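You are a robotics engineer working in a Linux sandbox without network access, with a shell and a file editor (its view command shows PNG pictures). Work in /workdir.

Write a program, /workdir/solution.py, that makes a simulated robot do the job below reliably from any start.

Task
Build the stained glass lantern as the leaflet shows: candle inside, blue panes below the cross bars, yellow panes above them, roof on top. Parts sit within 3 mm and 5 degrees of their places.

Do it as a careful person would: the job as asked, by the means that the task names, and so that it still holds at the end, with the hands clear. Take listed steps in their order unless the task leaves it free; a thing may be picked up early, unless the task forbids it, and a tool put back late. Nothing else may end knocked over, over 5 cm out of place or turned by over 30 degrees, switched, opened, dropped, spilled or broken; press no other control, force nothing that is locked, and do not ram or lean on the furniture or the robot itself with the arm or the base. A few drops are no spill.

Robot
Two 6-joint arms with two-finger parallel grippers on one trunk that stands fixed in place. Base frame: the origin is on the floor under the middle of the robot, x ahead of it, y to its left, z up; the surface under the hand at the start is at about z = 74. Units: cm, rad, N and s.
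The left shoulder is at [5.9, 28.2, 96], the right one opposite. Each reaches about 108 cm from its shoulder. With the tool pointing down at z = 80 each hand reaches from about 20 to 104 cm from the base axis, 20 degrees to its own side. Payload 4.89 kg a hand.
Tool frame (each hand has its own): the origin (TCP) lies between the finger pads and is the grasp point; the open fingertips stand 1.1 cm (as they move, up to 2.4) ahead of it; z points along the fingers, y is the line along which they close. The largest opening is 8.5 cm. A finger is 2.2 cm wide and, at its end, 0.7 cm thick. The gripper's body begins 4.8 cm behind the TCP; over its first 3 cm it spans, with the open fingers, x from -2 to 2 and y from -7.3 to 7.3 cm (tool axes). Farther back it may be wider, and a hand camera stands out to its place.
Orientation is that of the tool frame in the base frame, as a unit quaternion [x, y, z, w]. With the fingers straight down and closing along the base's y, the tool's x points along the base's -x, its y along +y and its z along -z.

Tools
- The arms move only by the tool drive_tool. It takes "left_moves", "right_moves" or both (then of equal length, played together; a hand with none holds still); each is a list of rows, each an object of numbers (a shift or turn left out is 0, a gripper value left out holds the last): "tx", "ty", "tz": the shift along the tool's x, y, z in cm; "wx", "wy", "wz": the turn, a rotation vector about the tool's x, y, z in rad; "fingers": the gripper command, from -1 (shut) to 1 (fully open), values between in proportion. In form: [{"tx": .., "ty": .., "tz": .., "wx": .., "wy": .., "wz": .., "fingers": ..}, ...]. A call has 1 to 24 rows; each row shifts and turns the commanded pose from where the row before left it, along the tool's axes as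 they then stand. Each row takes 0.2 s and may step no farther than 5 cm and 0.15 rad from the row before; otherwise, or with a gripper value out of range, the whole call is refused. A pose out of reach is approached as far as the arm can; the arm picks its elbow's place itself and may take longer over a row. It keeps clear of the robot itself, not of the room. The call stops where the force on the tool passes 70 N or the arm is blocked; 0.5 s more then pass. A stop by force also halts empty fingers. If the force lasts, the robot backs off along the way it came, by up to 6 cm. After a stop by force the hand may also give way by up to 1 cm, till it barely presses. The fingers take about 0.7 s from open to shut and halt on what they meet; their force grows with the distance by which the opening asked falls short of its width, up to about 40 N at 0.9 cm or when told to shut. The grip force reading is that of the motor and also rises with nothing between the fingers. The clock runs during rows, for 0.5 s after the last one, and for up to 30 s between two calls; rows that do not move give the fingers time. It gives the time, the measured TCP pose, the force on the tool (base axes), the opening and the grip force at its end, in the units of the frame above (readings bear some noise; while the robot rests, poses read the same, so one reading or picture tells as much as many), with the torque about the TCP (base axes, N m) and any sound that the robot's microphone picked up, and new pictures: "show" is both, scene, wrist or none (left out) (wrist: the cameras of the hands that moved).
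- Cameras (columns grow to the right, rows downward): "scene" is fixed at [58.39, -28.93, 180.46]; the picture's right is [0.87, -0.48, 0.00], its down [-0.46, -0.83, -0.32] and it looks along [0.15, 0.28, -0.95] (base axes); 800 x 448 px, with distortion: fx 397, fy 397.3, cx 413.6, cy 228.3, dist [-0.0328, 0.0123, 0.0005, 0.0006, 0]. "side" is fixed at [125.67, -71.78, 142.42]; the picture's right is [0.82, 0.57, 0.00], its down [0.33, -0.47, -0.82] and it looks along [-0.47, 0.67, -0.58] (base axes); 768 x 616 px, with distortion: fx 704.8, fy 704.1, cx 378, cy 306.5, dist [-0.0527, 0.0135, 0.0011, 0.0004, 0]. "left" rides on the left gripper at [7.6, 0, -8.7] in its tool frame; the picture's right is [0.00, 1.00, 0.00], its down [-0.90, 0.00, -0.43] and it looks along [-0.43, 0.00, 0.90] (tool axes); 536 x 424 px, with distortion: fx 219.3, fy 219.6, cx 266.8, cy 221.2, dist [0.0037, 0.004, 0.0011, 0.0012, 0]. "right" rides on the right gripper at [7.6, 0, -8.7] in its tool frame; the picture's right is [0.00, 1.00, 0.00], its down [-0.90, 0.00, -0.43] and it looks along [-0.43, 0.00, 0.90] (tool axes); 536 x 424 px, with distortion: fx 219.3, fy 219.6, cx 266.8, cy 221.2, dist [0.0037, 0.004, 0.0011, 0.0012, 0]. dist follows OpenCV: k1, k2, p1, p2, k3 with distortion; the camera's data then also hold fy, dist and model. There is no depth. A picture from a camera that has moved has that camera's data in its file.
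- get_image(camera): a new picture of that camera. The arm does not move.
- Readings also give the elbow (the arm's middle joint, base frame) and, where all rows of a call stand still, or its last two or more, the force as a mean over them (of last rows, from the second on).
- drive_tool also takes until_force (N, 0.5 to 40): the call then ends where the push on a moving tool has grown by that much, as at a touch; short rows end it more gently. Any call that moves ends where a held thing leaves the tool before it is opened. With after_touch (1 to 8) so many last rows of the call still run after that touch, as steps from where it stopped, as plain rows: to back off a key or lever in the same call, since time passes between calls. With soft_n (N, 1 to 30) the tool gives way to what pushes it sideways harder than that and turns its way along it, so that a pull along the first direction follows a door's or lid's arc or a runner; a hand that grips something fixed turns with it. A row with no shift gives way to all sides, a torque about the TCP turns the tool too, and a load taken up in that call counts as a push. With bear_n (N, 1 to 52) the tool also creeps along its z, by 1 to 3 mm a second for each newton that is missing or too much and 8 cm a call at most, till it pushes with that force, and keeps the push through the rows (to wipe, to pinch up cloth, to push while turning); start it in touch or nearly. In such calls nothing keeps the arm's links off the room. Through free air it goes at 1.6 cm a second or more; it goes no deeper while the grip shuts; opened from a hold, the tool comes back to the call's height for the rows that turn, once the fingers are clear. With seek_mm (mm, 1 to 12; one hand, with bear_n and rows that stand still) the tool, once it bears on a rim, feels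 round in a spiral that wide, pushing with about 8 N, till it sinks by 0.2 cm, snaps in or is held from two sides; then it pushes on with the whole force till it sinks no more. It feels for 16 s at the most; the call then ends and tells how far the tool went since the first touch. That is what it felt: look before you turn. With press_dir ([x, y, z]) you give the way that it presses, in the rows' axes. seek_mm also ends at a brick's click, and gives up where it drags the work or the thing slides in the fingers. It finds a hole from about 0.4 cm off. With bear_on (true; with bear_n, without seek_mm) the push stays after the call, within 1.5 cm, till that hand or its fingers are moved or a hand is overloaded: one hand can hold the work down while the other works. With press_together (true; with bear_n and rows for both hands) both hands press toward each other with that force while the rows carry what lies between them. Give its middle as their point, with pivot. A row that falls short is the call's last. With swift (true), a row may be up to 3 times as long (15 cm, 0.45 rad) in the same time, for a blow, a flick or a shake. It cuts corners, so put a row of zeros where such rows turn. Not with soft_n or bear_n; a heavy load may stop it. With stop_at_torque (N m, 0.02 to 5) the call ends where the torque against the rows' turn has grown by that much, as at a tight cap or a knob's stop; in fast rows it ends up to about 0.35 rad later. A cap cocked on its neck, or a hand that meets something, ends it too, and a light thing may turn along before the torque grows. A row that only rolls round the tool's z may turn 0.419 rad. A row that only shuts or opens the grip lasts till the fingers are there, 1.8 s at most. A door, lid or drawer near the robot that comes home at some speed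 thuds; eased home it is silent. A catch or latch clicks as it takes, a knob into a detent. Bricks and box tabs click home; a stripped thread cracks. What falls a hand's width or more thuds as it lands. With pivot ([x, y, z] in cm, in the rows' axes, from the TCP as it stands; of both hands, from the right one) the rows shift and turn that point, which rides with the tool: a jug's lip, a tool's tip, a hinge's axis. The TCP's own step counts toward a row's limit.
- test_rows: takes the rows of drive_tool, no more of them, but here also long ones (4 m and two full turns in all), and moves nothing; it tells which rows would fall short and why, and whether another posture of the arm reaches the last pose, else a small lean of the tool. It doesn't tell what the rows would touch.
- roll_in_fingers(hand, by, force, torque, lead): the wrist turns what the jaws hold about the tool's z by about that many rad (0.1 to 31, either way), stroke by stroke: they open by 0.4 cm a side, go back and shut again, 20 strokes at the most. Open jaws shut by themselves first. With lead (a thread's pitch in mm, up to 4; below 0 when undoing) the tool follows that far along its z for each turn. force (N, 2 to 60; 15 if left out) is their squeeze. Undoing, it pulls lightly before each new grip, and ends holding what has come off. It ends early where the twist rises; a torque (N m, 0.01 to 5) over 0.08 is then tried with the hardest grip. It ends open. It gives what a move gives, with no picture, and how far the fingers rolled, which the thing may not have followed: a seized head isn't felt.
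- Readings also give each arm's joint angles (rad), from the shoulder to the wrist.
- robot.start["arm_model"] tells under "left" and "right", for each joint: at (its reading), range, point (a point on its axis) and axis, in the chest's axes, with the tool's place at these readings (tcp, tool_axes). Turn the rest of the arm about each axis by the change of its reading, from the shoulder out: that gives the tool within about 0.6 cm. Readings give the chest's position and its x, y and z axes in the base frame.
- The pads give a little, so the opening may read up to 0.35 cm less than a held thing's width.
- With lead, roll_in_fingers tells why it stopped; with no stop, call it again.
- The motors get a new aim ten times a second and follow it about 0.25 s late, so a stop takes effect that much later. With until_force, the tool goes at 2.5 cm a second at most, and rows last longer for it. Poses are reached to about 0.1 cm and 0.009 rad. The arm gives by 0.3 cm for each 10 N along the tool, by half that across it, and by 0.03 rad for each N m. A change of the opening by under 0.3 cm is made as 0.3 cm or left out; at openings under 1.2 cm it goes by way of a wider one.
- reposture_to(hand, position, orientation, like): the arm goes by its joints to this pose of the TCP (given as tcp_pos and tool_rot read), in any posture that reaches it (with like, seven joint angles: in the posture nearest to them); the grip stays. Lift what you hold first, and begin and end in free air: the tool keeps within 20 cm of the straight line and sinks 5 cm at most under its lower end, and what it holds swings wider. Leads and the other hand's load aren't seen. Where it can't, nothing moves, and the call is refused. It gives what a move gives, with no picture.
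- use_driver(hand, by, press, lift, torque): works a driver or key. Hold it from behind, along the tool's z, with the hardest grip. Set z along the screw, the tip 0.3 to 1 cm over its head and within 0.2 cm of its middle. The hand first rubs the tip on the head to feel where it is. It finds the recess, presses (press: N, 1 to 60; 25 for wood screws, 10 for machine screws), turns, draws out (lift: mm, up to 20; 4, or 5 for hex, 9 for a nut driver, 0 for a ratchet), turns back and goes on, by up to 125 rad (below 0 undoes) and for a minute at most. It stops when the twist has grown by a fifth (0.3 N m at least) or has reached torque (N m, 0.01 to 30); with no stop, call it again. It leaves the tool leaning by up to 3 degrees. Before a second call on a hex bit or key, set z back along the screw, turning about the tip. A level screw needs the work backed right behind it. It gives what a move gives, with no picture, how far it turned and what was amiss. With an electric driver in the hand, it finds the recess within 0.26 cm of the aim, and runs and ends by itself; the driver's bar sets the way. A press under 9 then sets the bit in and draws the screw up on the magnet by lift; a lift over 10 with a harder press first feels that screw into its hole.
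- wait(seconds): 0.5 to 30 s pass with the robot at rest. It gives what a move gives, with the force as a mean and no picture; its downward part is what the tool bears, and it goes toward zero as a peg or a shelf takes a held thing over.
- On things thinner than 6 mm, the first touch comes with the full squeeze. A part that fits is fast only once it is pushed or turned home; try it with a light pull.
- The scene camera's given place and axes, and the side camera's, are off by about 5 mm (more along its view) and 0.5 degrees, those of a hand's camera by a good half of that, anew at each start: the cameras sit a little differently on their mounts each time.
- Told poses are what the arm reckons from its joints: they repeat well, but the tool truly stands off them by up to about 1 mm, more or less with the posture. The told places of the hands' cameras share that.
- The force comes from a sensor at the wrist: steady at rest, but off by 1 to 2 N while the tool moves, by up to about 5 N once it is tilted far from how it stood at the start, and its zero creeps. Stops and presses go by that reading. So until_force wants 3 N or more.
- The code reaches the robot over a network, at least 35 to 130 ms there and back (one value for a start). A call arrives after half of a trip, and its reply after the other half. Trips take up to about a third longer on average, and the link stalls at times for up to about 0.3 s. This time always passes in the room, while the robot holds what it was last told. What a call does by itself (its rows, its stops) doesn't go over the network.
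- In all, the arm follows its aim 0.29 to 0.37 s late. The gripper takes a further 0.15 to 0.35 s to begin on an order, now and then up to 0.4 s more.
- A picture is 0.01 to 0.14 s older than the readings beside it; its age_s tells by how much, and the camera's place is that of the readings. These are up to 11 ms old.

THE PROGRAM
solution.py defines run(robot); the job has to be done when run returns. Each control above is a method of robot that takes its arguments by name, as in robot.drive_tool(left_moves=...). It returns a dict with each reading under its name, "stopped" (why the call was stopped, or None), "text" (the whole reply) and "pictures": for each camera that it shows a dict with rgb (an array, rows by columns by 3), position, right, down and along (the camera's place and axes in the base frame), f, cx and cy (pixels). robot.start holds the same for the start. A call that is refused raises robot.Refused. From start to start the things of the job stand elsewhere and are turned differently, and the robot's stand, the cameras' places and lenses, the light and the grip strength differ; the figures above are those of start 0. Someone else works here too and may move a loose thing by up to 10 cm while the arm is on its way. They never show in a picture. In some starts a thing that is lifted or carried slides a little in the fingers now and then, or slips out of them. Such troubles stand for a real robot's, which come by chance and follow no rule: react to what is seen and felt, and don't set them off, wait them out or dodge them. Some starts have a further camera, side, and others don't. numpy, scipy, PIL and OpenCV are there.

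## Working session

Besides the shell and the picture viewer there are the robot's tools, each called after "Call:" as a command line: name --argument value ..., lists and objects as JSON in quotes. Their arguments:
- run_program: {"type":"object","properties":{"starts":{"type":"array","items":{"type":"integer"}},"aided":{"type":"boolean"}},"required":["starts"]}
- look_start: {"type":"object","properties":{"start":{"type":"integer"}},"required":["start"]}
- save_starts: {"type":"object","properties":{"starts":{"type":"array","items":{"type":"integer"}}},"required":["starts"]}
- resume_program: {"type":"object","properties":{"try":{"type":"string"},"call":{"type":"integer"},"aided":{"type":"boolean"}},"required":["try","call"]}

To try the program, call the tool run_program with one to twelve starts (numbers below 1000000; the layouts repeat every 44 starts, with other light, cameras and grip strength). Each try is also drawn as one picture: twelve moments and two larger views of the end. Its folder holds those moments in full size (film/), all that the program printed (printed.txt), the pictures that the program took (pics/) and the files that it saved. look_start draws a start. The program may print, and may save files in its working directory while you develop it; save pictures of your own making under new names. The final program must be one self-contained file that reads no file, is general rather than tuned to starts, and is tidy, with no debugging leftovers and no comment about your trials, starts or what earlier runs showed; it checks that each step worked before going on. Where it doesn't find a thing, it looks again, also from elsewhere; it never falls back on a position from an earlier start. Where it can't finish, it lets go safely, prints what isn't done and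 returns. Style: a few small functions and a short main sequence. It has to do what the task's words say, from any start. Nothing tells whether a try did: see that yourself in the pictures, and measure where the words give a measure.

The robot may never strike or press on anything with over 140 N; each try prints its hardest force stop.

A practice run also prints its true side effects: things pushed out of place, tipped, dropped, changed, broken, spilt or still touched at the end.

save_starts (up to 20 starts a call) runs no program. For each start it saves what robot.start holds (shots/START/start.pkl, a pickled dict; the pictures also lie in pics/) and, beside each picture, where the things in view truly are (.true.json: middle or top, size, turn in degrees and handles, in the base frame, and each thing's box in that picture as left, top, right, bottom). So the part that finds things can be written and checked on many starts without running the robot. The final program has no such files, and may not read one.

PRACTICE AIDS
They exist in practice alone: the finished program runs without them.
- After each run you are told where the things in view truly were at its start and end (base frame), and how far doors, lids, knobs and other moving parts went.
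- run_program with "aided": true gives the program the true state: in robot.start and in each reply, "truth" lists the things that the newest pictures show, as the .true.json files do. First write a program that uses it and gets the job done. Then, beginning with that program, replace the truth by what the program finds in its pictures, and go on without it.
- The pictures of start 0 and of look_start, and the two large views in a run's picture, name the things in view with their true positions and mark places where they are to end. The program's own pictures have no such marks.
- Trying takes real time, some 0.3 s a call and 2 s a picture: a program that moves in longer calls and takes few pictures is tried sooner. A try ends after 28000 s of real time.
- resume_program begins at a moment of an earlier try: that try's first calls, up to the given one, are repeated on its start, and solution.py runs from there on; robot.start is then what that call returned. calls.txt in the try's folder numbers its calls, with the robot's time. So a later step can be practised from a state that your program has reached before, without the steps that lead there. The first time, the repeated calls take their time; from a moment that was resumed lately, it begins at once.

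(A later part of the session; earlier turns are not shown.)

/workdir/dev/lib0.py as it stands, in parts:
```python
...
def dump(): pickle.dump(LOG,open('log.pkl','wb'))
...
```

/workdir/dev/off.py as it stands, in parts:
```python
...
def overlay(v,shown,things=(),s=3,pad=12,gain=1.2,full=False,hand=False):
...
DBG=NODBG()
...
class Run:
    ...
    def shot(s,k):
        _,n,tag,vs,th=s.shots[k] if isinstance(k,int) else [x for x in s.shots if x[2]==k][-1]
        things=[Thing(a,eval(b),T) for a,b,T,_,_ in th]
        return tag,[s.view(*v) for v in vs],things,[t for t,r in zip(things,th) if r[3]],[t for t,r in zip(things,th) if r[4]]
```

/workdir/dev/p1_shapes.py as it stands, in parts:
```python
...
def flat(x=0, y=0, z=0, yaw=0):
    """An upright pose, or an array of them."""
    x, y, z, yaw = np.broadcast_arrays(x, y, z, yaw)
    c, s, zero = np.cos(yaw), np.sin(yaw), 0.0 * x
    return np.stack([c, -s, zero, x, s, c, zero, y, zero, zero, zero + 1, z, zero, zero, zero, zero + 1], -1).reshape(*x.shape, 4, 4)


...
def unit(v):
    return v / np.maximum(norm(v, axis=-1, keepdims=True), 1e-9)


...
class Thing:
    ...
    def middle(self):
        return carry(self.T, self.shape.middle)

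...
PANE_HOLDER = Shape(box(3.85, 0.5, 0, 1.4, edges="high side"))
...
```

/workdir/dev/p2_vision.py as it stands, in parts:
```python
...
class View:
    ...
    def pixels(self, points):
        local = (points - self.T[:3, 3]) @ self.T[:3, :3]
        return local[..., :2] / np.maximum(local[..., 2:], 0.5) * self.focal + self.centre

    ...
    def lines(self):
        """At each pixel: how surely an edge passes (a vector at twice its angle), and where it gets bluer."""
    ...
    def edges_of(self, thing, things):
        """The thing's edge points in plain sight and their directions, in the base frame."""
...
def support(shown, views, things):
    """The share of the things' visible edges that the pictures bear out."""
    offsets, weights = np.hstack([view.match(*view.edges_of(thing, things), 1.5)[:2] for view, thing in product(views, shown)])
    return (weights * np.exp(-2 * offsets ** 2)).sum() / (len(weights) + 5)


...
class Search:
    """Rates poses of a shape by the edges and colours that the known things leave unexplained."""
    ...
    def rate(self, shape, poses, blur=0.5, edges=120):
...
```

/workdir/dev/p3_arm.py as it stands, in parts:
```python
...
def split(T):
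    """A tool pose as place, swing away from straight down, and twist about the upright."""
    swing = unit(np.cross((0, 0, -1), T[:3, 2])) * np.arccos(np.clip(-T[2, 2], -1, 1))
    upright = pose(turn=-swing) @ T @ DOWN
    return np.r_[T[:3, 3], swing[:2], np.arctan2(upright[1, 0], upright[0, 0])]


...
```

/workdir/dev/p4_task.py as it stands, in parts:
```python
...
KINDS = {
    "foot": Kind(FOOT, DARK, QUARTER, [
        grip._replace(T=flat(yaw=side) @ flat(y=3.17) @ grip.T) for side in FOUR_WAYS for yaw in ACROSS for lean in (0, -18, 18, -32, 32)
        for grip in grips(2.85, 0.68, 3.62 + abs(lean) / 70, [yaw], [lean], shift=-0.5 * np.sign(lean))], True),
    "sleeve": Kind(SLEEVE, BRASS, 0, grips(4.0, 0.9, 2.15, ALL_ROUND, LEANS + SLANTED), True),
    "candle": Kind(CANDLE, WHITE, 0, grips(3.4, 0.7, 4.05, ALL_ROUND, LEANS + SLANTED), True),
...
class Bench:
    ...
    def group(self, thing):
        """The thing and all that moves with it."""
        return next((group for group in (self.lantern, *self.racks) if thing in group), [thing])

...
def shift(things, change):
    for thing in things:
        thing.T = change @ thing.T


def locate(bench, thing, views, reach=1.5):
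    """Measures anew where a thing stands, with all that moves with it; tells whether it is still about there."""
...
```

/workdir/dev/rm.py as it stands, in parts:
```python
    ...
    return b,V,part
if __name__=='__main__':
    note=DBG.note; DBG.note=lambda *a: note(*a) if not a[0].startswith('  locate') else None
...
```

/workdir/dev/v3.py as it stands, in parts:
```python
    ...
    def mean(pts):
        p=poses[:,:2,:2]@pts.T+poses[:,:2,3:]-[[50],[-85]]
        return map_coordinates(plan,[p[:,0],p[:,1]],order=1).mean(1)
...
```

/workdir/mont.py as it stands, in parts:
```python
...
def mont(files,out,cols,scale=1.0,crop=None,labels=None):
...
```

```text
010_start2 607 locate foot 9 ok own 0.40 [ 0.507 -0.024] yaw -0.6 old [1.289 0.084]
010_start2 631 locate foot 9 ok own 0.34 [ 1.008 -0.042] yaw 0.3 old [ 1.618 -0.406]
010_start2 634 locate foot 9 NO own 0.27 [ 1.54  -0.107] yaw 2.0 old [ 1.618 -0.406]
010_start2 639 locate foot 9 ok own 0.37 [ 0.547 -0.012] yaw -1.8 old [ 1.446 -0.141]
010_start2 642 locate foot 9 ok own 0.32 [0.842 0.258] yaw -3.0 old [ 1.446 -0.141]
010_start2 664 locate foot 9 ok own 0.32 [ 0.022 -0.703] yaw -5.0 old [ 0.106 -1.044]
010_start2 666 locate foot 9 ok own 0.38 [ 0.5   -0.071] yaw -0.4 old [ 1.474 -0.364]
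010_start2 669 locate foot 9 ok own 0.32 [1.293 0.271] yaw 3.5 old [ 1.474 -0.364]
010_start2 82 cpu 0.5 {'candle': '0.70', 'sleeve': '0.79', 'foot': '0.36', 'blue pane': '0.61', 'post': '0.64'}
010_start3 29 locate foot 1 ok own 0.59 [0.37  0.357] yaw 0.2 old [0.375 0.362]
010_start3 31 locate foot 1 ok own 0.52 [-0.013  0.522] yaw 0.4 old [-0.012  0.522]
010_start3 33 locate foot 1 ok own 0.46 [-0.287  0.214] yaw 0.7 old [-0.321  0.204]
010_start3 134 locate post 4 NO own 0.29 [-0.568  0.075] yaw 8.1 old [-0.446  0.383]
010_start3 136 locate post 4 NO own 0.29 [0.469 0.662] yaw 8.8 old [0.115 0.686]
010_start3 138 locate post 4 NO own 0.27 [0.044 0.537] yaw 8.3 old [0.025 0.658]
010_start3 159 locate post 5 ok own 0.63 [-0.049  0.063] yaw 3.5 old [-0.607 -0.754]
010_start3 161 locate post 5 ok own 0.77 [-0.06   0.067] yaw 2.5 old [-0.607 -0.754]
010_start3 19 cpu 0.2 {'post': '0.66', 'foot': '0.63', 'sleeve': '0.75', 'candle': '0.61'}
010_start5 29 locate foot 1 NO own 0.30 [ 0.012 -0.256] yaw 0.1 old [-0.087 -0.267]
010_start5 31 locate foot 1 NO own 0.30 [ 0.106 -0.214] yaw -0.0 old [ 0.042 -0.087]
010_start5 33 locate foot 1 ok own 0.32 [0.163 0.02 ] yaw 0.4 old [ 0.174 -0.009]
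010_start5 255 locate foot 9 ok own 0.36 [-0.192  0.207] yaw -2.4 old [ 1.152 -0.425]
010_start5 287 locate foot 9 ok own 0.36 [ 0.68 -0.46] yaw 0.1 old [ 1.726 -0.923]
010_start5 290 locate foot 9 NO own 0.29 [0.98  0.072] yaw 0.3 old [1.054 0.131]
010_start5 294 locate foot 9 NO own 0.22 [0.358 4.433] yaw -10.4 old [0.061 3.929]
010_start5 316 locate foot 9 NO own 0.24 [0.66  4.582] yaw -12.6 old [0.061 3.929]
010_start5 318 locate foot 9 NO own 0.26 [0.655 4.578] yaw -13.1 old [0.061 3.929]
010_start5 340 locate foot 9 NO own 0.17 [0.083 3.7  ] yaw -11.6 old [0.061 3.929]
010_start5 364 locate foot 9 NO own 0.18 [-0.28   3.795] yaw -7.9 old [0.061 3.929]
010_start5 366 locate foot 9 NO own 0.22 [0.55  4.551] yaw -12.2 old [0.061 3.929]
010_start5 388 locate foot 9 NO own 0.26 [0.493 4.554] yaw -12.1 old [0.061 3.929]
010_start5 390 locate foot 9 NO own 0.27 [-0.997  4.59 ] yaw -12.2 old [0.061 3.929]
010_start5 412 locate foot 9 NO own 0.25 [0.441 4.571] yaw -12.0 old [0.061 3.929]
010_start5 436 locate foot 9 NO own 0.26 [0.602 4.56 ] yaw -12.5 old [0.061 3.929]
010_start5 438 locate foot 9 NO own 0.17 [0.039 3.975] yaw -10.2 old [0.061 3.929]
010_start5 460 locate foot 9 NO own 0.24 [-0.357  4.6  ] yaw -11.9 old [0.061 3.929]
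010_start5 462 locate foot 9 NO own 0.16 [-0.105  3.955] yaw -10.0 old [0.061 3.929]
010_start5 484 locate foot 9 NO own 0.17 [-0.214  3.745] yaw -8.2 old [0.061 3.929]
010_start5 508 locate foot 9 NO own 0.25 [0.409 4.554] yaw -11.9 old [0.061 3.929]
010_start5 510 locate foot 9 NO own 0.21 [0.461 4.353] yaw -9.3 old [0.061 3.929]
010_start5 532 locate foot 9 NO own 0.17 [0.041 3.801] yaw -8.1 old [0.061 3.929]
010_start5 534 locate foot 9 NO own 0.21 [0.689 4.036] yaw -11.8 old [0.061 3.929]
010_start5 556 locate foot 9 NO own 0.16 [0.011 3.595] yaw -10.5 old [0.061 3.929]
010_start5 46 cpu 0.5 {'candle': '0.72', 'sleeve': '0.74', 'foot': '0.26', 'blue pane': '0.69', 'post': '0.68'}
010_start7 33 locate foot 1 ok own 0.61 [-0.102  0.232] yaw -0.2 old [-0.102  0.232]
010_start7 278 locate foot 9 ok own 0.32 [-0.105 -0.639] yaw -6.5 old [ 0.091 -0.615]
010_start7 297 locate foot 9 ok own 0.37 [-0.136 -0.371] yaw 6.2 old [ 0.822 -0.971]
010_start7 351 locate foot 9 ok own 0.37 [-0.274 -0.443] yaw -0.3 old [-0.449 -1.489]
010_start7 353 locate foot 9 ok own 0.43 [ 0.31  -0.122] yaw -0.1 old [ 1.089 -0.314]
010_start7 356 locate foot 9 ok own 0.35 [1.029 0.77 ] yaw -7.5 old [1.373 0.937]
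010_start7 361 locate foot 9 ok own 0.30 [ 0.729 -0.299] yaw 0.6 old [ 1.435 -0.52 ]
010_start7 364 locate foot 9 NO own 0.28 [2.391 0.749] yaw -4.1 old [2.951 0.384]
010_start7 386 locate foot 9 NO own 0.18 [2.529 0.513] yaw -4.4 old [2.951 0.384]
010_start7 388 locate foot 9 NO own 0.15 [3.041 0.408] yaw -4.5 old [2.951 0.384]
010_start7 410 locate foot 9 NO own 0.19 [3.325 0.713] yaw 2.0 old [2.951 0.384]
010_start7 434 locate foot 9 NO own 0.19 [3.137 0.523] yaw -2.7 old [2.951 0.384]
010_start7 438 locate foot 9 ok own 0.34 [ 0.254 -0.187] yaw 0.4 old [ 1.117 -0.269]
010_start7 441 locate foot 9 ok own 0.35 [ 0.106 -0.13 ] yaw 7.2 old [ 1.117 -0.269]
010_start7 463 locate foot 9 NO own 0.25 [-0.035 -1.198] yaw 4.5 old [ 0.092 -1.084]
010_start7 465 locate foot 9 ok own 0.36 [ 0.753 -0.156] yaw -2.6 old [ 1.289 -0.47 ]
010_start7 468 locate foot 9 ok own 0.31 [0.882 0.265] yaw 2.3 old [ 1.289 -0.47 ]
010_start7 471 locate foot 9 ok own 0.32 [-0.476 -0.114] yaw 4.2 old [ 0.098 -1.069]
010_start7 473 locate foot 9 ok own 0.35 [ 0.79  -0.168] yaw -2.5 old [ 1.406 -0.45 ]
010_start7 476 locate foot 9 ok own 0.30 [1.009 0.241] yaw 3.4 old [1.497 0.249]
010_start7 500 locate foot 9 ok own 0.35 [ 0.761 -0.162] yaw -3.8 old [ 1.426 -0.435]
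010_start7 503 locate foot 9 ok own 0.36 [0.805 1.158] yaw -3.6 old [1.483 1.113]
010_start7 529 locate foot 9 ok own 0.41 [ 0.3  -0.09] yaw -1.8 old [ 1.433 -0.414]
010_start7 532 locate foot 9 ok own 0.35 [0.63  0.892] yaw -4.7 old [1.366 1.161]
010_start7 537 locate foot 9 NO own 0.28 [ 1.078 -0.369] yaw -2.9 old [ 1.409 -0.449]
010_start7 540 locate foot 9 ok own 0.37 [ 0.754 -0.206] yaw -0.2 old [1.396 0.267]
010_start7 565 locate foot 9 NO own 0.29 [ 1.087 -0.475] yaw -0.7 old [ 1.395 -0.367]
010_start7 568 locate foot 9 ok own 0.39 [0.536 0.604] yaw -3.2 old [1.212 0.851]
010_start7 573 locate foot 9 ok own 0.36 [ 0.729 -0.158] yaw -3.8 old [ 1.353 -0.339]
010_start7 576 locate foot 9 ok own 0.41 [0.654 0.253] yaw -8.7 old [1.249 0.943]
010_start7 601 locate foot 9 ok own 0.33 [ 1.049 -0.303] yaw 3.1 old [ 1.386 -0.376]
010_start7 604 locate foot 9 ok own 0.39 [0.573 0.631] yaw -3.3 old [1.36  1.215]
010_start7 630 locate foot 9 NO own 0.25 [ 1.462 -0.383] yaw -2.2 old [ 1.333 -0.337]
010_start7 633 locate foot 9 ok own 0.39 [0.681 0.264] yaw -8.7 old [1.565 0.996]
010_start7 638 locate foot 9 NO own 0.28 [ 1.158 -0.389] yaw 0.0 old [ 1.134 -0.315]
010_start7 641 locate foot 9 ok own 0.34 [1.078 0.79 ] yaw -7.4 old [1.498 0.555]
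010_start7 666 locate foot 9 ok own 0.33 [ 0.715 -0.225] yaw -2.1 old [ 1.382 -0.328]
010_start7 669 locate foot 9 ok own 0.35 [1.016 0.791] yaw -7.5 old [1.345 1.033]
010_start7 674 locate foot 9 ok own 0.35 [ 0.516 -0.053] yaw 3.6 old [ 1.396 -0.378]
010_start7 677 locate foot 9 ok own 0.37 [ 0.77 -0.22] yaw -0.2 old [ 1.396 -0.378]
010_start7 699 locate foot 9 NO own 0.25 [-0.248 -1.098] yaw 2.2 old [ 0.063 -1.063]
010_start7 701 locate foot 9 ok own 0.34 [ 0.865 -0.3  ] yaw -0.2 old [ 1.215 -0.391]
010_start7 704 locate foot 9 ok own 0.40 [0.458 0.094] yaw 0.2 old [ 1.215 -0.391]
010_start7 82 cpu 0.5 {'blue pane': '0.71', 'sleeve': '0.73', 'post': '0.68', 'candle': '0.66', 'foot': '0.38'}
010_start8 31 locate foot 1 ok own 0.51 [ 0.166 -0.137] yaw 0.1 old [ 0.169 -0.137]
010_start8 33 locate foot 1 ok own 0.47 [0.197 0.051] yaw 0.3 old [0.188 0.054]
010_start8 38 locate cross bar 1 ok own 0.66 [0.458 0.049] yaw -0.7 old [0.461 0.05 ]
010_start8 278 locate foot 9 ok own 0.38 [ 0.43 -0.36] yaw -5.5 old [ 0.1  -0.44]
010_start8 295 locate foot 9 ok own 0.40 [-0.045 -0.168] yaw 3.1 old [ 0.67  -1.004]
010_start8 316 locate foot 9 ok own 0.41 [0.064 0.231] yaw -3.8 old [ 1.271 -0.939]
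010_start8 348 locate foot 9 ok own 0.35 [-0.037 -1.002] yaw 0.1 old [-0.098 -1.235]
010_start8 350 locate foot 9 ok own 0.33 [ 1.082 -0.121] yaw 2.0 old [1.35  0.014]
010_start8 373 locate blue pane 9 NO own 0.12 [ 0.123 -2.698] yaw -10.2 old [ 0.145 -2.472]
010_start8 375 locate blue pane 9 NO own 0.26 [ 0.144 -1.92 ] yaw 1.2 old [ 0.161 -1.883]
010_start8 377 locate blue pane 9 NO own 0.14 [ 0.456 -2.546] yaw -5.5 old [ 0.297 -2.547]
010_start8 51 cpu 0.3 {'blue pane': '0.67', 'sleeve': '0.76', 'post': '0.72', 'cross bar': '0.66', 'candle': '0.68', 'foot': '0.63'}
010_start12 29 locate foot 1 ok own 0.32 [-0.076 -0.453] yaw -0.5 old [-0.09  -0.404]
010_start12 31 locate foot 1 ok own 0.32 [0.197 0.24 ] yaw -0.5 old [0.197 0.24 ]
010_start12 33 locate foot 1 NO own 0.28 [ 0.247 -0.07 ] yaw 0.3 old [0.09  0.274]
010_start12 93 locate post 3 ok own 0.66 [-0.056 -0.202] yaw -0.7 old [-0.228  0.084]
010_start12 267 locate blue pane 9 NO own 0.21 [-0.124 -2.245] yaw 1.4 old [-0.127 -2.147]
010_start12 269 locate blue pane 9 ok own 0.32 [-0.423 -2.551] yaw -1.0 old [ 0.021 -2.591]
010_start12 307 locate blue pane 10 NO own 0.27 [0.399 1.383] yaw -1.5 old [0.404 0.972]
010_start12 309 locate blue pane 10 ok own 0.35 [0.555 2.079] yaw -4.7 old [0.583 2.451]
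010_start12 314 locate blue pane 10 NO own 0.29 [1.126 1.372] yaw -17.6 old [0.476 1.844]
010_start12 316 locate blue pane 10 NO own 0.30 [0.26  2.439] yaw -0.8 old [0.545 2.442]
010_start12 34 cpu 0.3 {'blue pane': '0.47', 'sleeve': '0.67', 'post': '0.70', 'candle': '0.72', 'foot': '0.62'}
010_start13 29 locate foot 1 ok own 0.67 [-0.325 -0.142] yaw -0.3 old [-0.325 -0.144]
010_start13 31 locate foot 1 ok own 0.71 [-0.099 -0.289] yaw -0.3 old [-0.099 -0.289]
010_start13 249 locate foot 9 ok own 0.35 [-0.234 -0.065] yaw -1.5 old [-0.15  -0.327]
010_start13 273 locate blue pane 10 ok own 0.37 [-0.111 -0.083] yaw -0.1 old [ 0.03  -0.096]
010_start13 297 locate foot 10 ok own 0.37 [ 0.514 -0.037] yaw 4.6 old [0.558 0.286]
010_start13 329 locate foot 10 ok own 0.35 [-0.18  -0.643] yaw -1.6 old [-0.327 -1.196]
010_start13 337 locate foot 10 ok own 0.35 [-0.081 -0.389] yaw -1.8 old [-0.276 -0.734]
010_start13 339 locate foot 10 NO own 0.25 [1.591 0.009] yaw 1.8 old [1.105 0.031]
010_start13 342 locate foot 10 ok own 0.36 [ 0.441 -0.142] yaw 0.0 old [1.105 0.031]
010_start13 366 locate foot 10 ok own 0.37 [ 0.39  -0.123] yaw -0.9 old [1.12  0.034]
010_start13 369 locate foot 10 ok own 0.37 [0.435 0.089] yaw -2.1 old [1.12  0.034]
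010_start13 374 locate foot 10 ok own 0.32 [ 0.973 -0.193] yaw 5.4 old [ 1.437 -0.361]
010_start13 377 locate foot 10 ok own 0.31 [ 1.045 -0.055] yaw 0.4 old [ 1.437 -0.361]
010_start13 399 locate foot 10 NO own 0.28 [-0.23  -0.945] yaw 5.2 old [-0.105 -1.28 ]
010_start13 401 locate foot 10 ok own 0.37 [ 0.108 -0.076] yaw 0.7 old [ 1.139 -0.303]
010_start13 404 locate foot 10 NO own 0.27 [ 1.087 -0.253] yaw 7.1 old [ 1.139 -0.303]
010_start13 429 locate foot 10 NO own 0.29 [-0.228 -0.725] yaw 4.5 old [-0.109 -1.094]
010_start13 431 locate foot 10 ok own 0.31 [ 0.614 -0.01 ] yaw 3.3 old [ 1.189 -0.252]
010_start13 434 locate foot 10 NO own 0.29 [ 0.988 -0.384] yaw 6.7 old [ 1.189 -0.252]
010_start13 437 locate foot 10 NO own 0.26 [-0.345 -1.366] yaw 2.2 old [ 0.152 -1.445]
010_start13 439 locate foot 10 ok own 0.31 [ 0.927 -0.343] yaw 0.4 old [ 1.298 -0.113]
010_start13 442 locate foot 10 ok own 0.34 [0.623 0.042] yaw 3.8 old [ 1.298 -0.113]
010_start13 464 locate foot 10 NO own 0.28 [-0.391 -0.741] yaw 6.4 old [-0.15  -1.303]
010_start13 466 locate foot 10 ok own 0.32 [ 0.365 -0.177] yaw 1.3 old [ 1.176 -0.301]
010_start13 469 locate foot 10 ok own 0.34 [0.635 0.044] yaw 4.0 old [ 1.176 -0.301]
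010_start13 472 locate foot 10 NO own 0.29 [-0.335 -0.663] yaw 6.2 old [ 0.013 -1.119]
010_start13 474 locate foot 10 ok own 0.31 [ 0.797 -0.238] yaw -1.6 old [1.523 0.166]
010_start13 477 locate foot 10 NO own 0.29 [1.633 0.146] yaw 3.7 old [1.523 0.166]
010_start13 499 locate foot 10 NO own 0.30 [ 0.008 -0.587] yaw -4.8 old [-0.039 -1.047]
010_start13 501 locate foot 10 NO own 0.26 [1.761 0.15 ] yaw 4.7 old [1.493 0.15 ]
010_start13 504 locate foot 10 NO own 0.30 [1.608 0.249] yaw 1.8 old [1.493 0.15 ]
010_start13 531 locate foot 10 NO own 0.24 [1.727 0.086] yaw 5.4 old [1.499 0.101]
010_start13 534 locate foot 10 ok own 0.30 [1.218 0.082] yaw 6.4 old [1.499 0.101]
010_start13 537 locate foot 10 ok own 0.30 [-0.245 -0.941] yaw 2.1 old [-0.093 -0.975]
010_start13 539 locate foot 10 NO own 0.27 [ 1.168 -0.371] yaw -0.2 old [1.435 0.1  ]
010_start13 542 locate foot 10 ok own 0.31 [ 0.642 -0.028] yaw 4.7 old [1.435 0.1  ]
010_start13 569 locate foot 10 ok own 0.30 [1.219 0.079] yaw 6.5 old [1.323 0.031]
010_start13 572 locate foot 10 NO own 0.29 [-0.189 -0.902] yaw 2.1 old [-0.146 -1.467]
010_start13 574 locate foot 10 ok own 0.30 [ 0.822 -0.297] yaw 0.0 old [ 1.31  -0.222]
010_start13 577 locate foot 10 ok own 0.32 [ 0.654 -0.025] yaw 5.9 old [ 1.31  -0.222]
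010_start13 599 locate foot 10 ok own 0.35 [ 0.26  -0.179] yaw 1.6 old [ 0.059 -0.992]
010_start13 601 locate foot 10 NO own 0.24 [1.655 0.178] yaw 5.4 old [1.548 0.175]
010_start13 604 locate foot 10 ok own 0.31 [ 1.147 -0.024] yaw 5.8 old [1.548 0.175]
010_start13 629 locate foot 10 ok own 0.32 [-0.198 -0.556] yaw 3.7 old [ 0.037 -1.335]
010_start13 631 locate foot 10 ok own 0.40 [ 0.413 -0.16 ] yaw 0.2 old [ 1.236 -0.236]
010_start13 634 locate foot 10 ok own 0.35 [ 0.41  -0.128] yaw 0.0 old [ 1.236 -0.236]
010_start13 637 locate foot 10 NO own 0.24 [-0.164 -1.564] yaw 4.7 old [-0.111 -1.337]
010_start13 667 locate foot 10 ok own 0.36 [ 0.503 -0.099] yaw 3.4 old [ 1.468 -0.359]
010_start13 670 locate foot 10 ok own 0.31 [1.127 0.103] yaw 4.2 old [ 1.468 -0.359]
010_start13 673 locate foot 10 NO own 0.27 [-0.336 -0.936] yaw 4.6 old [ 0.005 -1.353]
010_start13 675 locate foot 10 ok own 0.30 [1.278 0.156] yaw 4.5 old [ 1.238 -0.346]
010_start13 678 locate foot 10 NO own 0.30 [1.216 0.037] yaw 6.3 old [ 1.238 -0.346]
010_start13 700 locate foot 10 NO own 0.27 [-0.065 -0.82 ] yaw 3.9 old [ 0.054 -1.026]
010_start13 89 cpu 0.5 {'blue pane': '0.62', 'sleeve': '0.76', 'post': '0.68', 'candle': '0.72', 'foot': '0.35'}
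010_start15 29 locate foot 1 ok own 0.55 [0.109 0.25 ] yaw 0.4 old [0.112 0.252]
010_start15 31 locate foot 1 ok own 0.58 [-0.203  0.195] yaw 0.3 old [-0.204  0.195]
010_start15 33 locate foot 1 ok own 0.57 [-0.245 -0.072] yaw 0.3 old [-0.245 -0.072]
010_start15 120 locate foot 4 ok own 0.35 [0.089 0.129] yaw 2.2 old [-0.001  0.049]
010_start15 237 locate post 6 ok own 0.66 [-0.101  0.488] yaw 12.1 old [-0.048  0.198]
010_start15 240 locate post 6 ok own 0.55 [ 0.172 -0.047] yaw 3.7 old [ 0.155 -0.043]
010_start15 31 cpu 0.3 {'blue pane': '0.66', 'sleeve': '0.67', 'post': '0.58', 'candle': '0.53', 'foot': '0.51'}
```

```bash
cd /workdir/dev; cat > rl.py <<'E'
"""replay locate on recorded shots, from the true pose perturbed, and from a displaced one"""
from off import *
DBG.verbose=False
class B(Bench):
    def __init__(s): pass
rng=np.random.default_rng(0)
def bench_of(things,lan):
    b=B(); b.things,b.lantern=things,lan; b.racks=[]
    for which in (0,1):
        H=[t for t in things if t.name=='holder' and (t.shape is PANE_HOLDER)==bool(which)]; G=[[t for t in things if t.name=='tray'][which]]+H
        for t in things:
            if t not in lan and (t.name=='post' or 'pane' in t.name):
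                for h in H:
                    if norm(h.T[:2,3]-t.T[:2,3])<1 and abs(t.T[2,3]-74.6)<.3: t.T=h.T.copy(); G.append(t)
        b.racks.append(G)
    return b
def oriented(shown,V,things):
    S=[]
    for v,t in product(V,shown):
        p,d=v.edges_of(t,things); at=v.pixels(p); ax,ay=unit(v.pixels(p+.01*d)-at).T
        l=[map_coordinates(v.lines[...,c],at.T[::-1],order=1) for c in(0,1)]; S.append(l[0]*(ay*ay-ax*ax)-l[1]*2*ax*ay)
    S=np.concatenate(S); return S.sum()/(len(S)+5)
def stats(b,t,V):
    sh=b.frame if t in b.lantern else [t]; G=b.group(t); s0=support(sh,V,b.things); o=oriented(sh,V,b.things); bg=[]
    for d in product((-.3,.3),repeat=2):
        shift(G,flat(*d)); bg.append(support(sh,V,b.things)); shift(G,inv(flat(*d)))
    return s0,o,s0-np.mean(bg),Search(V,[]).rate(t.shape,t.T[None])[0]
if __name__=='__main__':
  out=[]
  for run in sys.argv[2:]:
    r=Run(run); seen=0
    for k,s in enumerate(r.shots):
        if not s[2].startswith('locate') or s[1]<35: continue
        tag,V,things,shown,lan=r.shot(k); b=bench_of(things,lan); t=shown[0]
        if len(lan)>8 and t is lan[0]:
            seen+=1
            if seen>8: continue
        tr=min([x for x in V[0].truth or [] if x['name'].split()[-1]==t.name.split()[-1]],key=lambda x:norm(t.middle-x['centre']),default=None)
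        if not tr or (norm(t.middle-tr['centre'])>.8 and t not in lan) or tr['tilt']>5: continue
        dy=lambda: np.radians((np.degrees(np.arctan2(t.T[1,0],t.T[0,0]))-tr['yaw']+45)%90-45) if KINDS[t.name].turn else 0
        G=b.group(t); shift(G,flat(*tr['centre'][:2],0,-dy())@flat(*-t.middle[:2])); T0=t.T
        reach=.6 if len(lan)>1 and t is lan[0] else 1.5
        for far in (0,1):
            if far and len(G)>1 and t not in lan: b.racks=[]; 
            G=b.group(t); shift(G,T0@inv(t.T)); a=rng.uniform(0,6.28)
            d=rng.uniform(2.5,5)*np.array([np.cos(a),np.sin(a)]) if far else rng.normal(0,.2,2)
            shift(G,flat(*t.middle[:2]+d,0,rng.normal(0,.02))@flat(*-t.middle[:2]))
            ok=locate(b,t,V,reach); e=norm((t.middle-tr['centre'])[:2])
            out.append((run,s[1],t.name+('+' if t in lan and len(lan)>3 else ''),far,e,np.degrees(dy()),ok,*stats(b,t,V)))
  pickle.dump(out,open(sys.argv[1],'wb'))
E
cat > rl2.py <<'E'
import pickle,numpy as np
np.set_printoptions(precision=2,suppress=True,linewidth=200)
O=pickle.load(open('/tmp/o1.pkl','rb'))+pickle.load(open('/tmp/o2.pkl','rb'))
for n in sorted({o[2] for o in O}):
    T=np.array([o[7:] for o in O if o[2]==n and o[4]<.35]); F=np.array([o[7:] for o in O if o[2]==n and o[4]>.8]).reshape(-1,4)
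    print(n,len(T),'true min',T.min(0),'p10',np.percentile(T,10,axis=0),'| false',len(F),*(('p90',np.percentile(F,90,axis=0),'max',F.max(0)) if len(F) else ()))
for o in O:
    if not o[3] and (o[4]>.25 or abs(o[5])>1.6): print(o[0][4:],*o[1:3],np.array(o[4:]))
E
(python rl.py /tmp/o1.pkl 010_start0 010_start1 010_start2 010_start3 010_start5 &  python rl.py /tmp/o2.pkl 010_start7 010_start8 010_start12 010_start13 010_start15; wait) 2>&1 | tail; python rl2.py | head -50
```

```text
blue pane 47 true min [0.32 0.48 0.08 0.58] p10 [0.48 0.55 0.25 0.63] | false 45 p90 [0.52 0.5  0.33 0.48] max [0.73 0.65 0.41 0.7 ]
candle 10 true min [0.54 0.44 0.4  0.37] p10 [0.62 0.46 0.5  0.44] | false 10 p90 [0.19 0.09 0.1  0.06] max [0.2  0.13 0.11 0.09]
cross bar 2 true min [0.69 0.44 0.53 0.47] p10 [0.69 0.44 0.53 0.47] | false 2 p90 [0.34 0.16 0.15 0.12] max [0.35 0.16 0.15 0.13]
foot 62 true min [0.51 0.4  0.34 0.25] p10 [0.55 0.43 0.41 0.28] | false 62 p90 [0.25 0.14 0.12 0.15] max [0.3  0.21 0.17 0.21]
foot+ 133 true min [0.35 0.25 0.12 0.  ] p10 [0.48 0.33 0.26 0.09] | false 133 p90 [0.29 0.16 0.1  0.1 ] max [0.35 0.23 0.14 0.2 ]
post 44 true min [0.27 0.17 0.01 0.11] p10 [0.58 0.44 0.48 0.28] | false 42 p90 [0.45 0.36 0.38 0.25] max [0.61 0.44 0.43 0.35]
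sleeve 10 true min [0.68 0.51 0.5  0.55] p10 [0.69 0.53 0.52 0.56] | false 10 p90 [0.25 0.15 0.09 0.11] max [0.28 0.17 0.09 0.28]
start1 279 foot+ [0.36 0.99 1.   0.36 0.25 0.13 0.1 ]
start3 134 post [0.41 1.5  0.   0.28 0.24 0.03 0.15]
start8 278 foot+ [0.11 3.05 1.   0.38 0.25 0.12 0.13]
start15 237 post [ 0.27 -1.21  1.    0.64  0.4   0.56  0.27]
```

```bash
cd /workdir/dev; python - <<'E'
import pickle,numpy as np
np.set_printoptions(precision=2,suppress=True,linewidth=200)
O=pickle.load(open('/tmp/o1.pkl','rb'))+pickle.load(open('/tmp/o2.pkl','rb'))
for o in O:
    if not o[3] and o[9]<.25: print(o[0][4:],*o[1:3],np.array(o[4:]))
E
cat > /tmp/l.py <<'E'
import sys; sys.path.append('/workdir/dev')
from rl import *
ims=[];labs=[]
for st,n in ((8,278),(1,279),(15,120),(13,249),(0,298),(7,278)):
    r=Run(f'010_start{st}'); k=[i for i,s in enumerate(r.shots) if s[1]==n and s[2]=='locate foot'][0]
    tag,V,things,shown,lan=r.shot(k); t=lan[0]; tr=[x for x in V[0].truth if 'foot' in x['name']][0]
    dy=np.radians((np.degrees(np.arctan2(t.T[1,0],t.T[0,0]))-tr['yaw']+45)%90-45); shift(lan,flat(*tr['centre'][:2],0,-dy)@flat(*-t.middle[:2]))
    ims.append(overlay(V[0],lan,things,s=3,gain=1.4)); labs.append(f'{st} {n}')
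mont(ims,'/tmp/a.png',3,.75,labels=labs)
E
python /tmp/l.py
```

```text
start0 238 blue pane [ 0.06 -0.33  1.    0.49  0.62  0.15  0.68]
start1 245 foot+ [ 0.08 -0.04  1.    0.48  0.33  0.23  0.12]
start1 279 foot+ [0.36 0.99 1.   0.36 0.25 0.13 0.1 ]
start1 343 blue pane [ 0.02 -0.1   1.    0.47  0.6   0.22  0.68]
start1 367 foot+ [0.06 0.07 1.   0.48 0.31 0.22 0.18]
start1 426 foot+ [ 0.09 -0.09  1.    0.42  0.27  0.22  0.12]
start1 434 foot+ [0.23 0.84 1.   0.35 0.25 0.15 0.09]
start1 462 foot+ [ 0.09 -0.08  1.    0.4   0.28  0.18  0.17]
start2 201 blue pane [ 0.1  -0.05  1.    0.43  0.48  0.14  0.63]
start3 134 post [0.41 1.5  0.   0.28 0.24 0.03 0.15]
start3 136 post [0.18 0.35 0.   0.27 0.19 0.01 0.11]
start3 138 post [ 0.15 -1.37  0.    0.27  0.17  0.02  0.12]
start7 204 foot+ [ 0.11 -0.03  1.    0.53  0.34  0.25  0.23]
start7 241 foot+ [ 0.13 -0.1   1.    0.52  0.31  0.21  0.14]
start8 258 blue pane [ 0.1  -0.23  1.    0.43  0.58  0.2   0.58]
start8 278 foot+ [0.11 3.05 1.   0.38 0.25 0.12 0.13]
start13 183 foot+ [0.02 0.21 1.   0.53 0.37 0.25 0.25]
start13 273 blue pane [ 0.14 -0.06  1.    0.32  0.54  0.08  0.63]
start15 249 foot+ [ 0.07 -0.19  1.    0.46  0.39  0.24  0.19]
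start15 287 foot+ [ 0.06 -0.29  1.    0.46  0.36  0.22  0.18]
```

View /tmp/a.png

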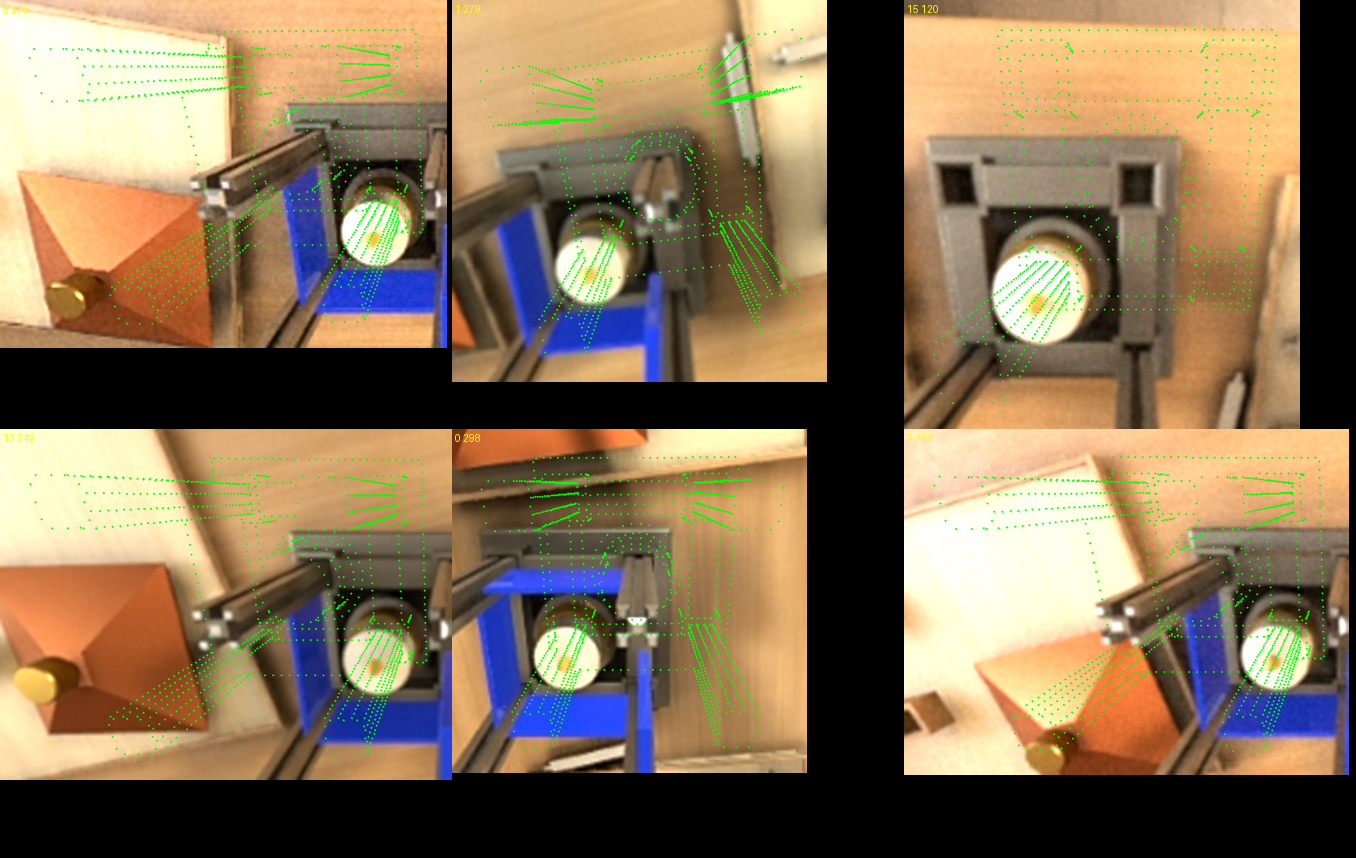

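```bash
cd /workdir/dev; sed -i "s/,\[t for t,r in zip(things,th) if r\[4\]\]/,sorted([t for t,r in zip(things,th) if r[4]],key=lambda t:t.name!='foot')/" off.py
(python rl.py /tmp/o1.pkl 010_start0 010_start1 010_start2 010_start3 010_start5 &  python rl.py /tmp/o2.pkl 010_start7 010_start8 010_start12 010_start13 010_start15; wait) 2>&1 | tail; python rl2.py | grep foot | head -50;  python - <<'E'
import pickle,numpy as np
np.set_printoptions(precision=2,suppress=True,linewidth=200)
O=pickle.load(open('/tmp/o1.pkl','rb'))+pickle.load(open('/tmp/o2.pkl','rb'))
for o in O:
    if not o[3] and o[9]<.23 and 'foot' in o[2]: print(o[0][4:],*o[1:3],np.array(o[4:]))
E
python /tmp/l.py
```

```text
foot 62 true min [0.51 0.4  0.34 0.25] p10 [0.55 0.43 0.41 0.28] | false 62 p90 [0.25 0.15 0.12 0.14] max [0.29 0.21 0.19 0.24]
foot+ 109 true min [0.41 0.27 0.21 0.  ] p10 [0.49 0.33 0.26 0.11] | false 109 p90 [0.24 0.13 0.09 0.08] max [0.32 0.2  0.12 0.16]
start1 367 foot+ [0.06 0.12 1.   0.48 0.31 0.23 0.18]
start1 426 foot+ [ 0.11 -0.04  1.    0.41  0.27  0.21  0.13]
start7 241 foot+ [ 0.13 -0.1   1.    0.52  0.31  0.21  0.14]
```

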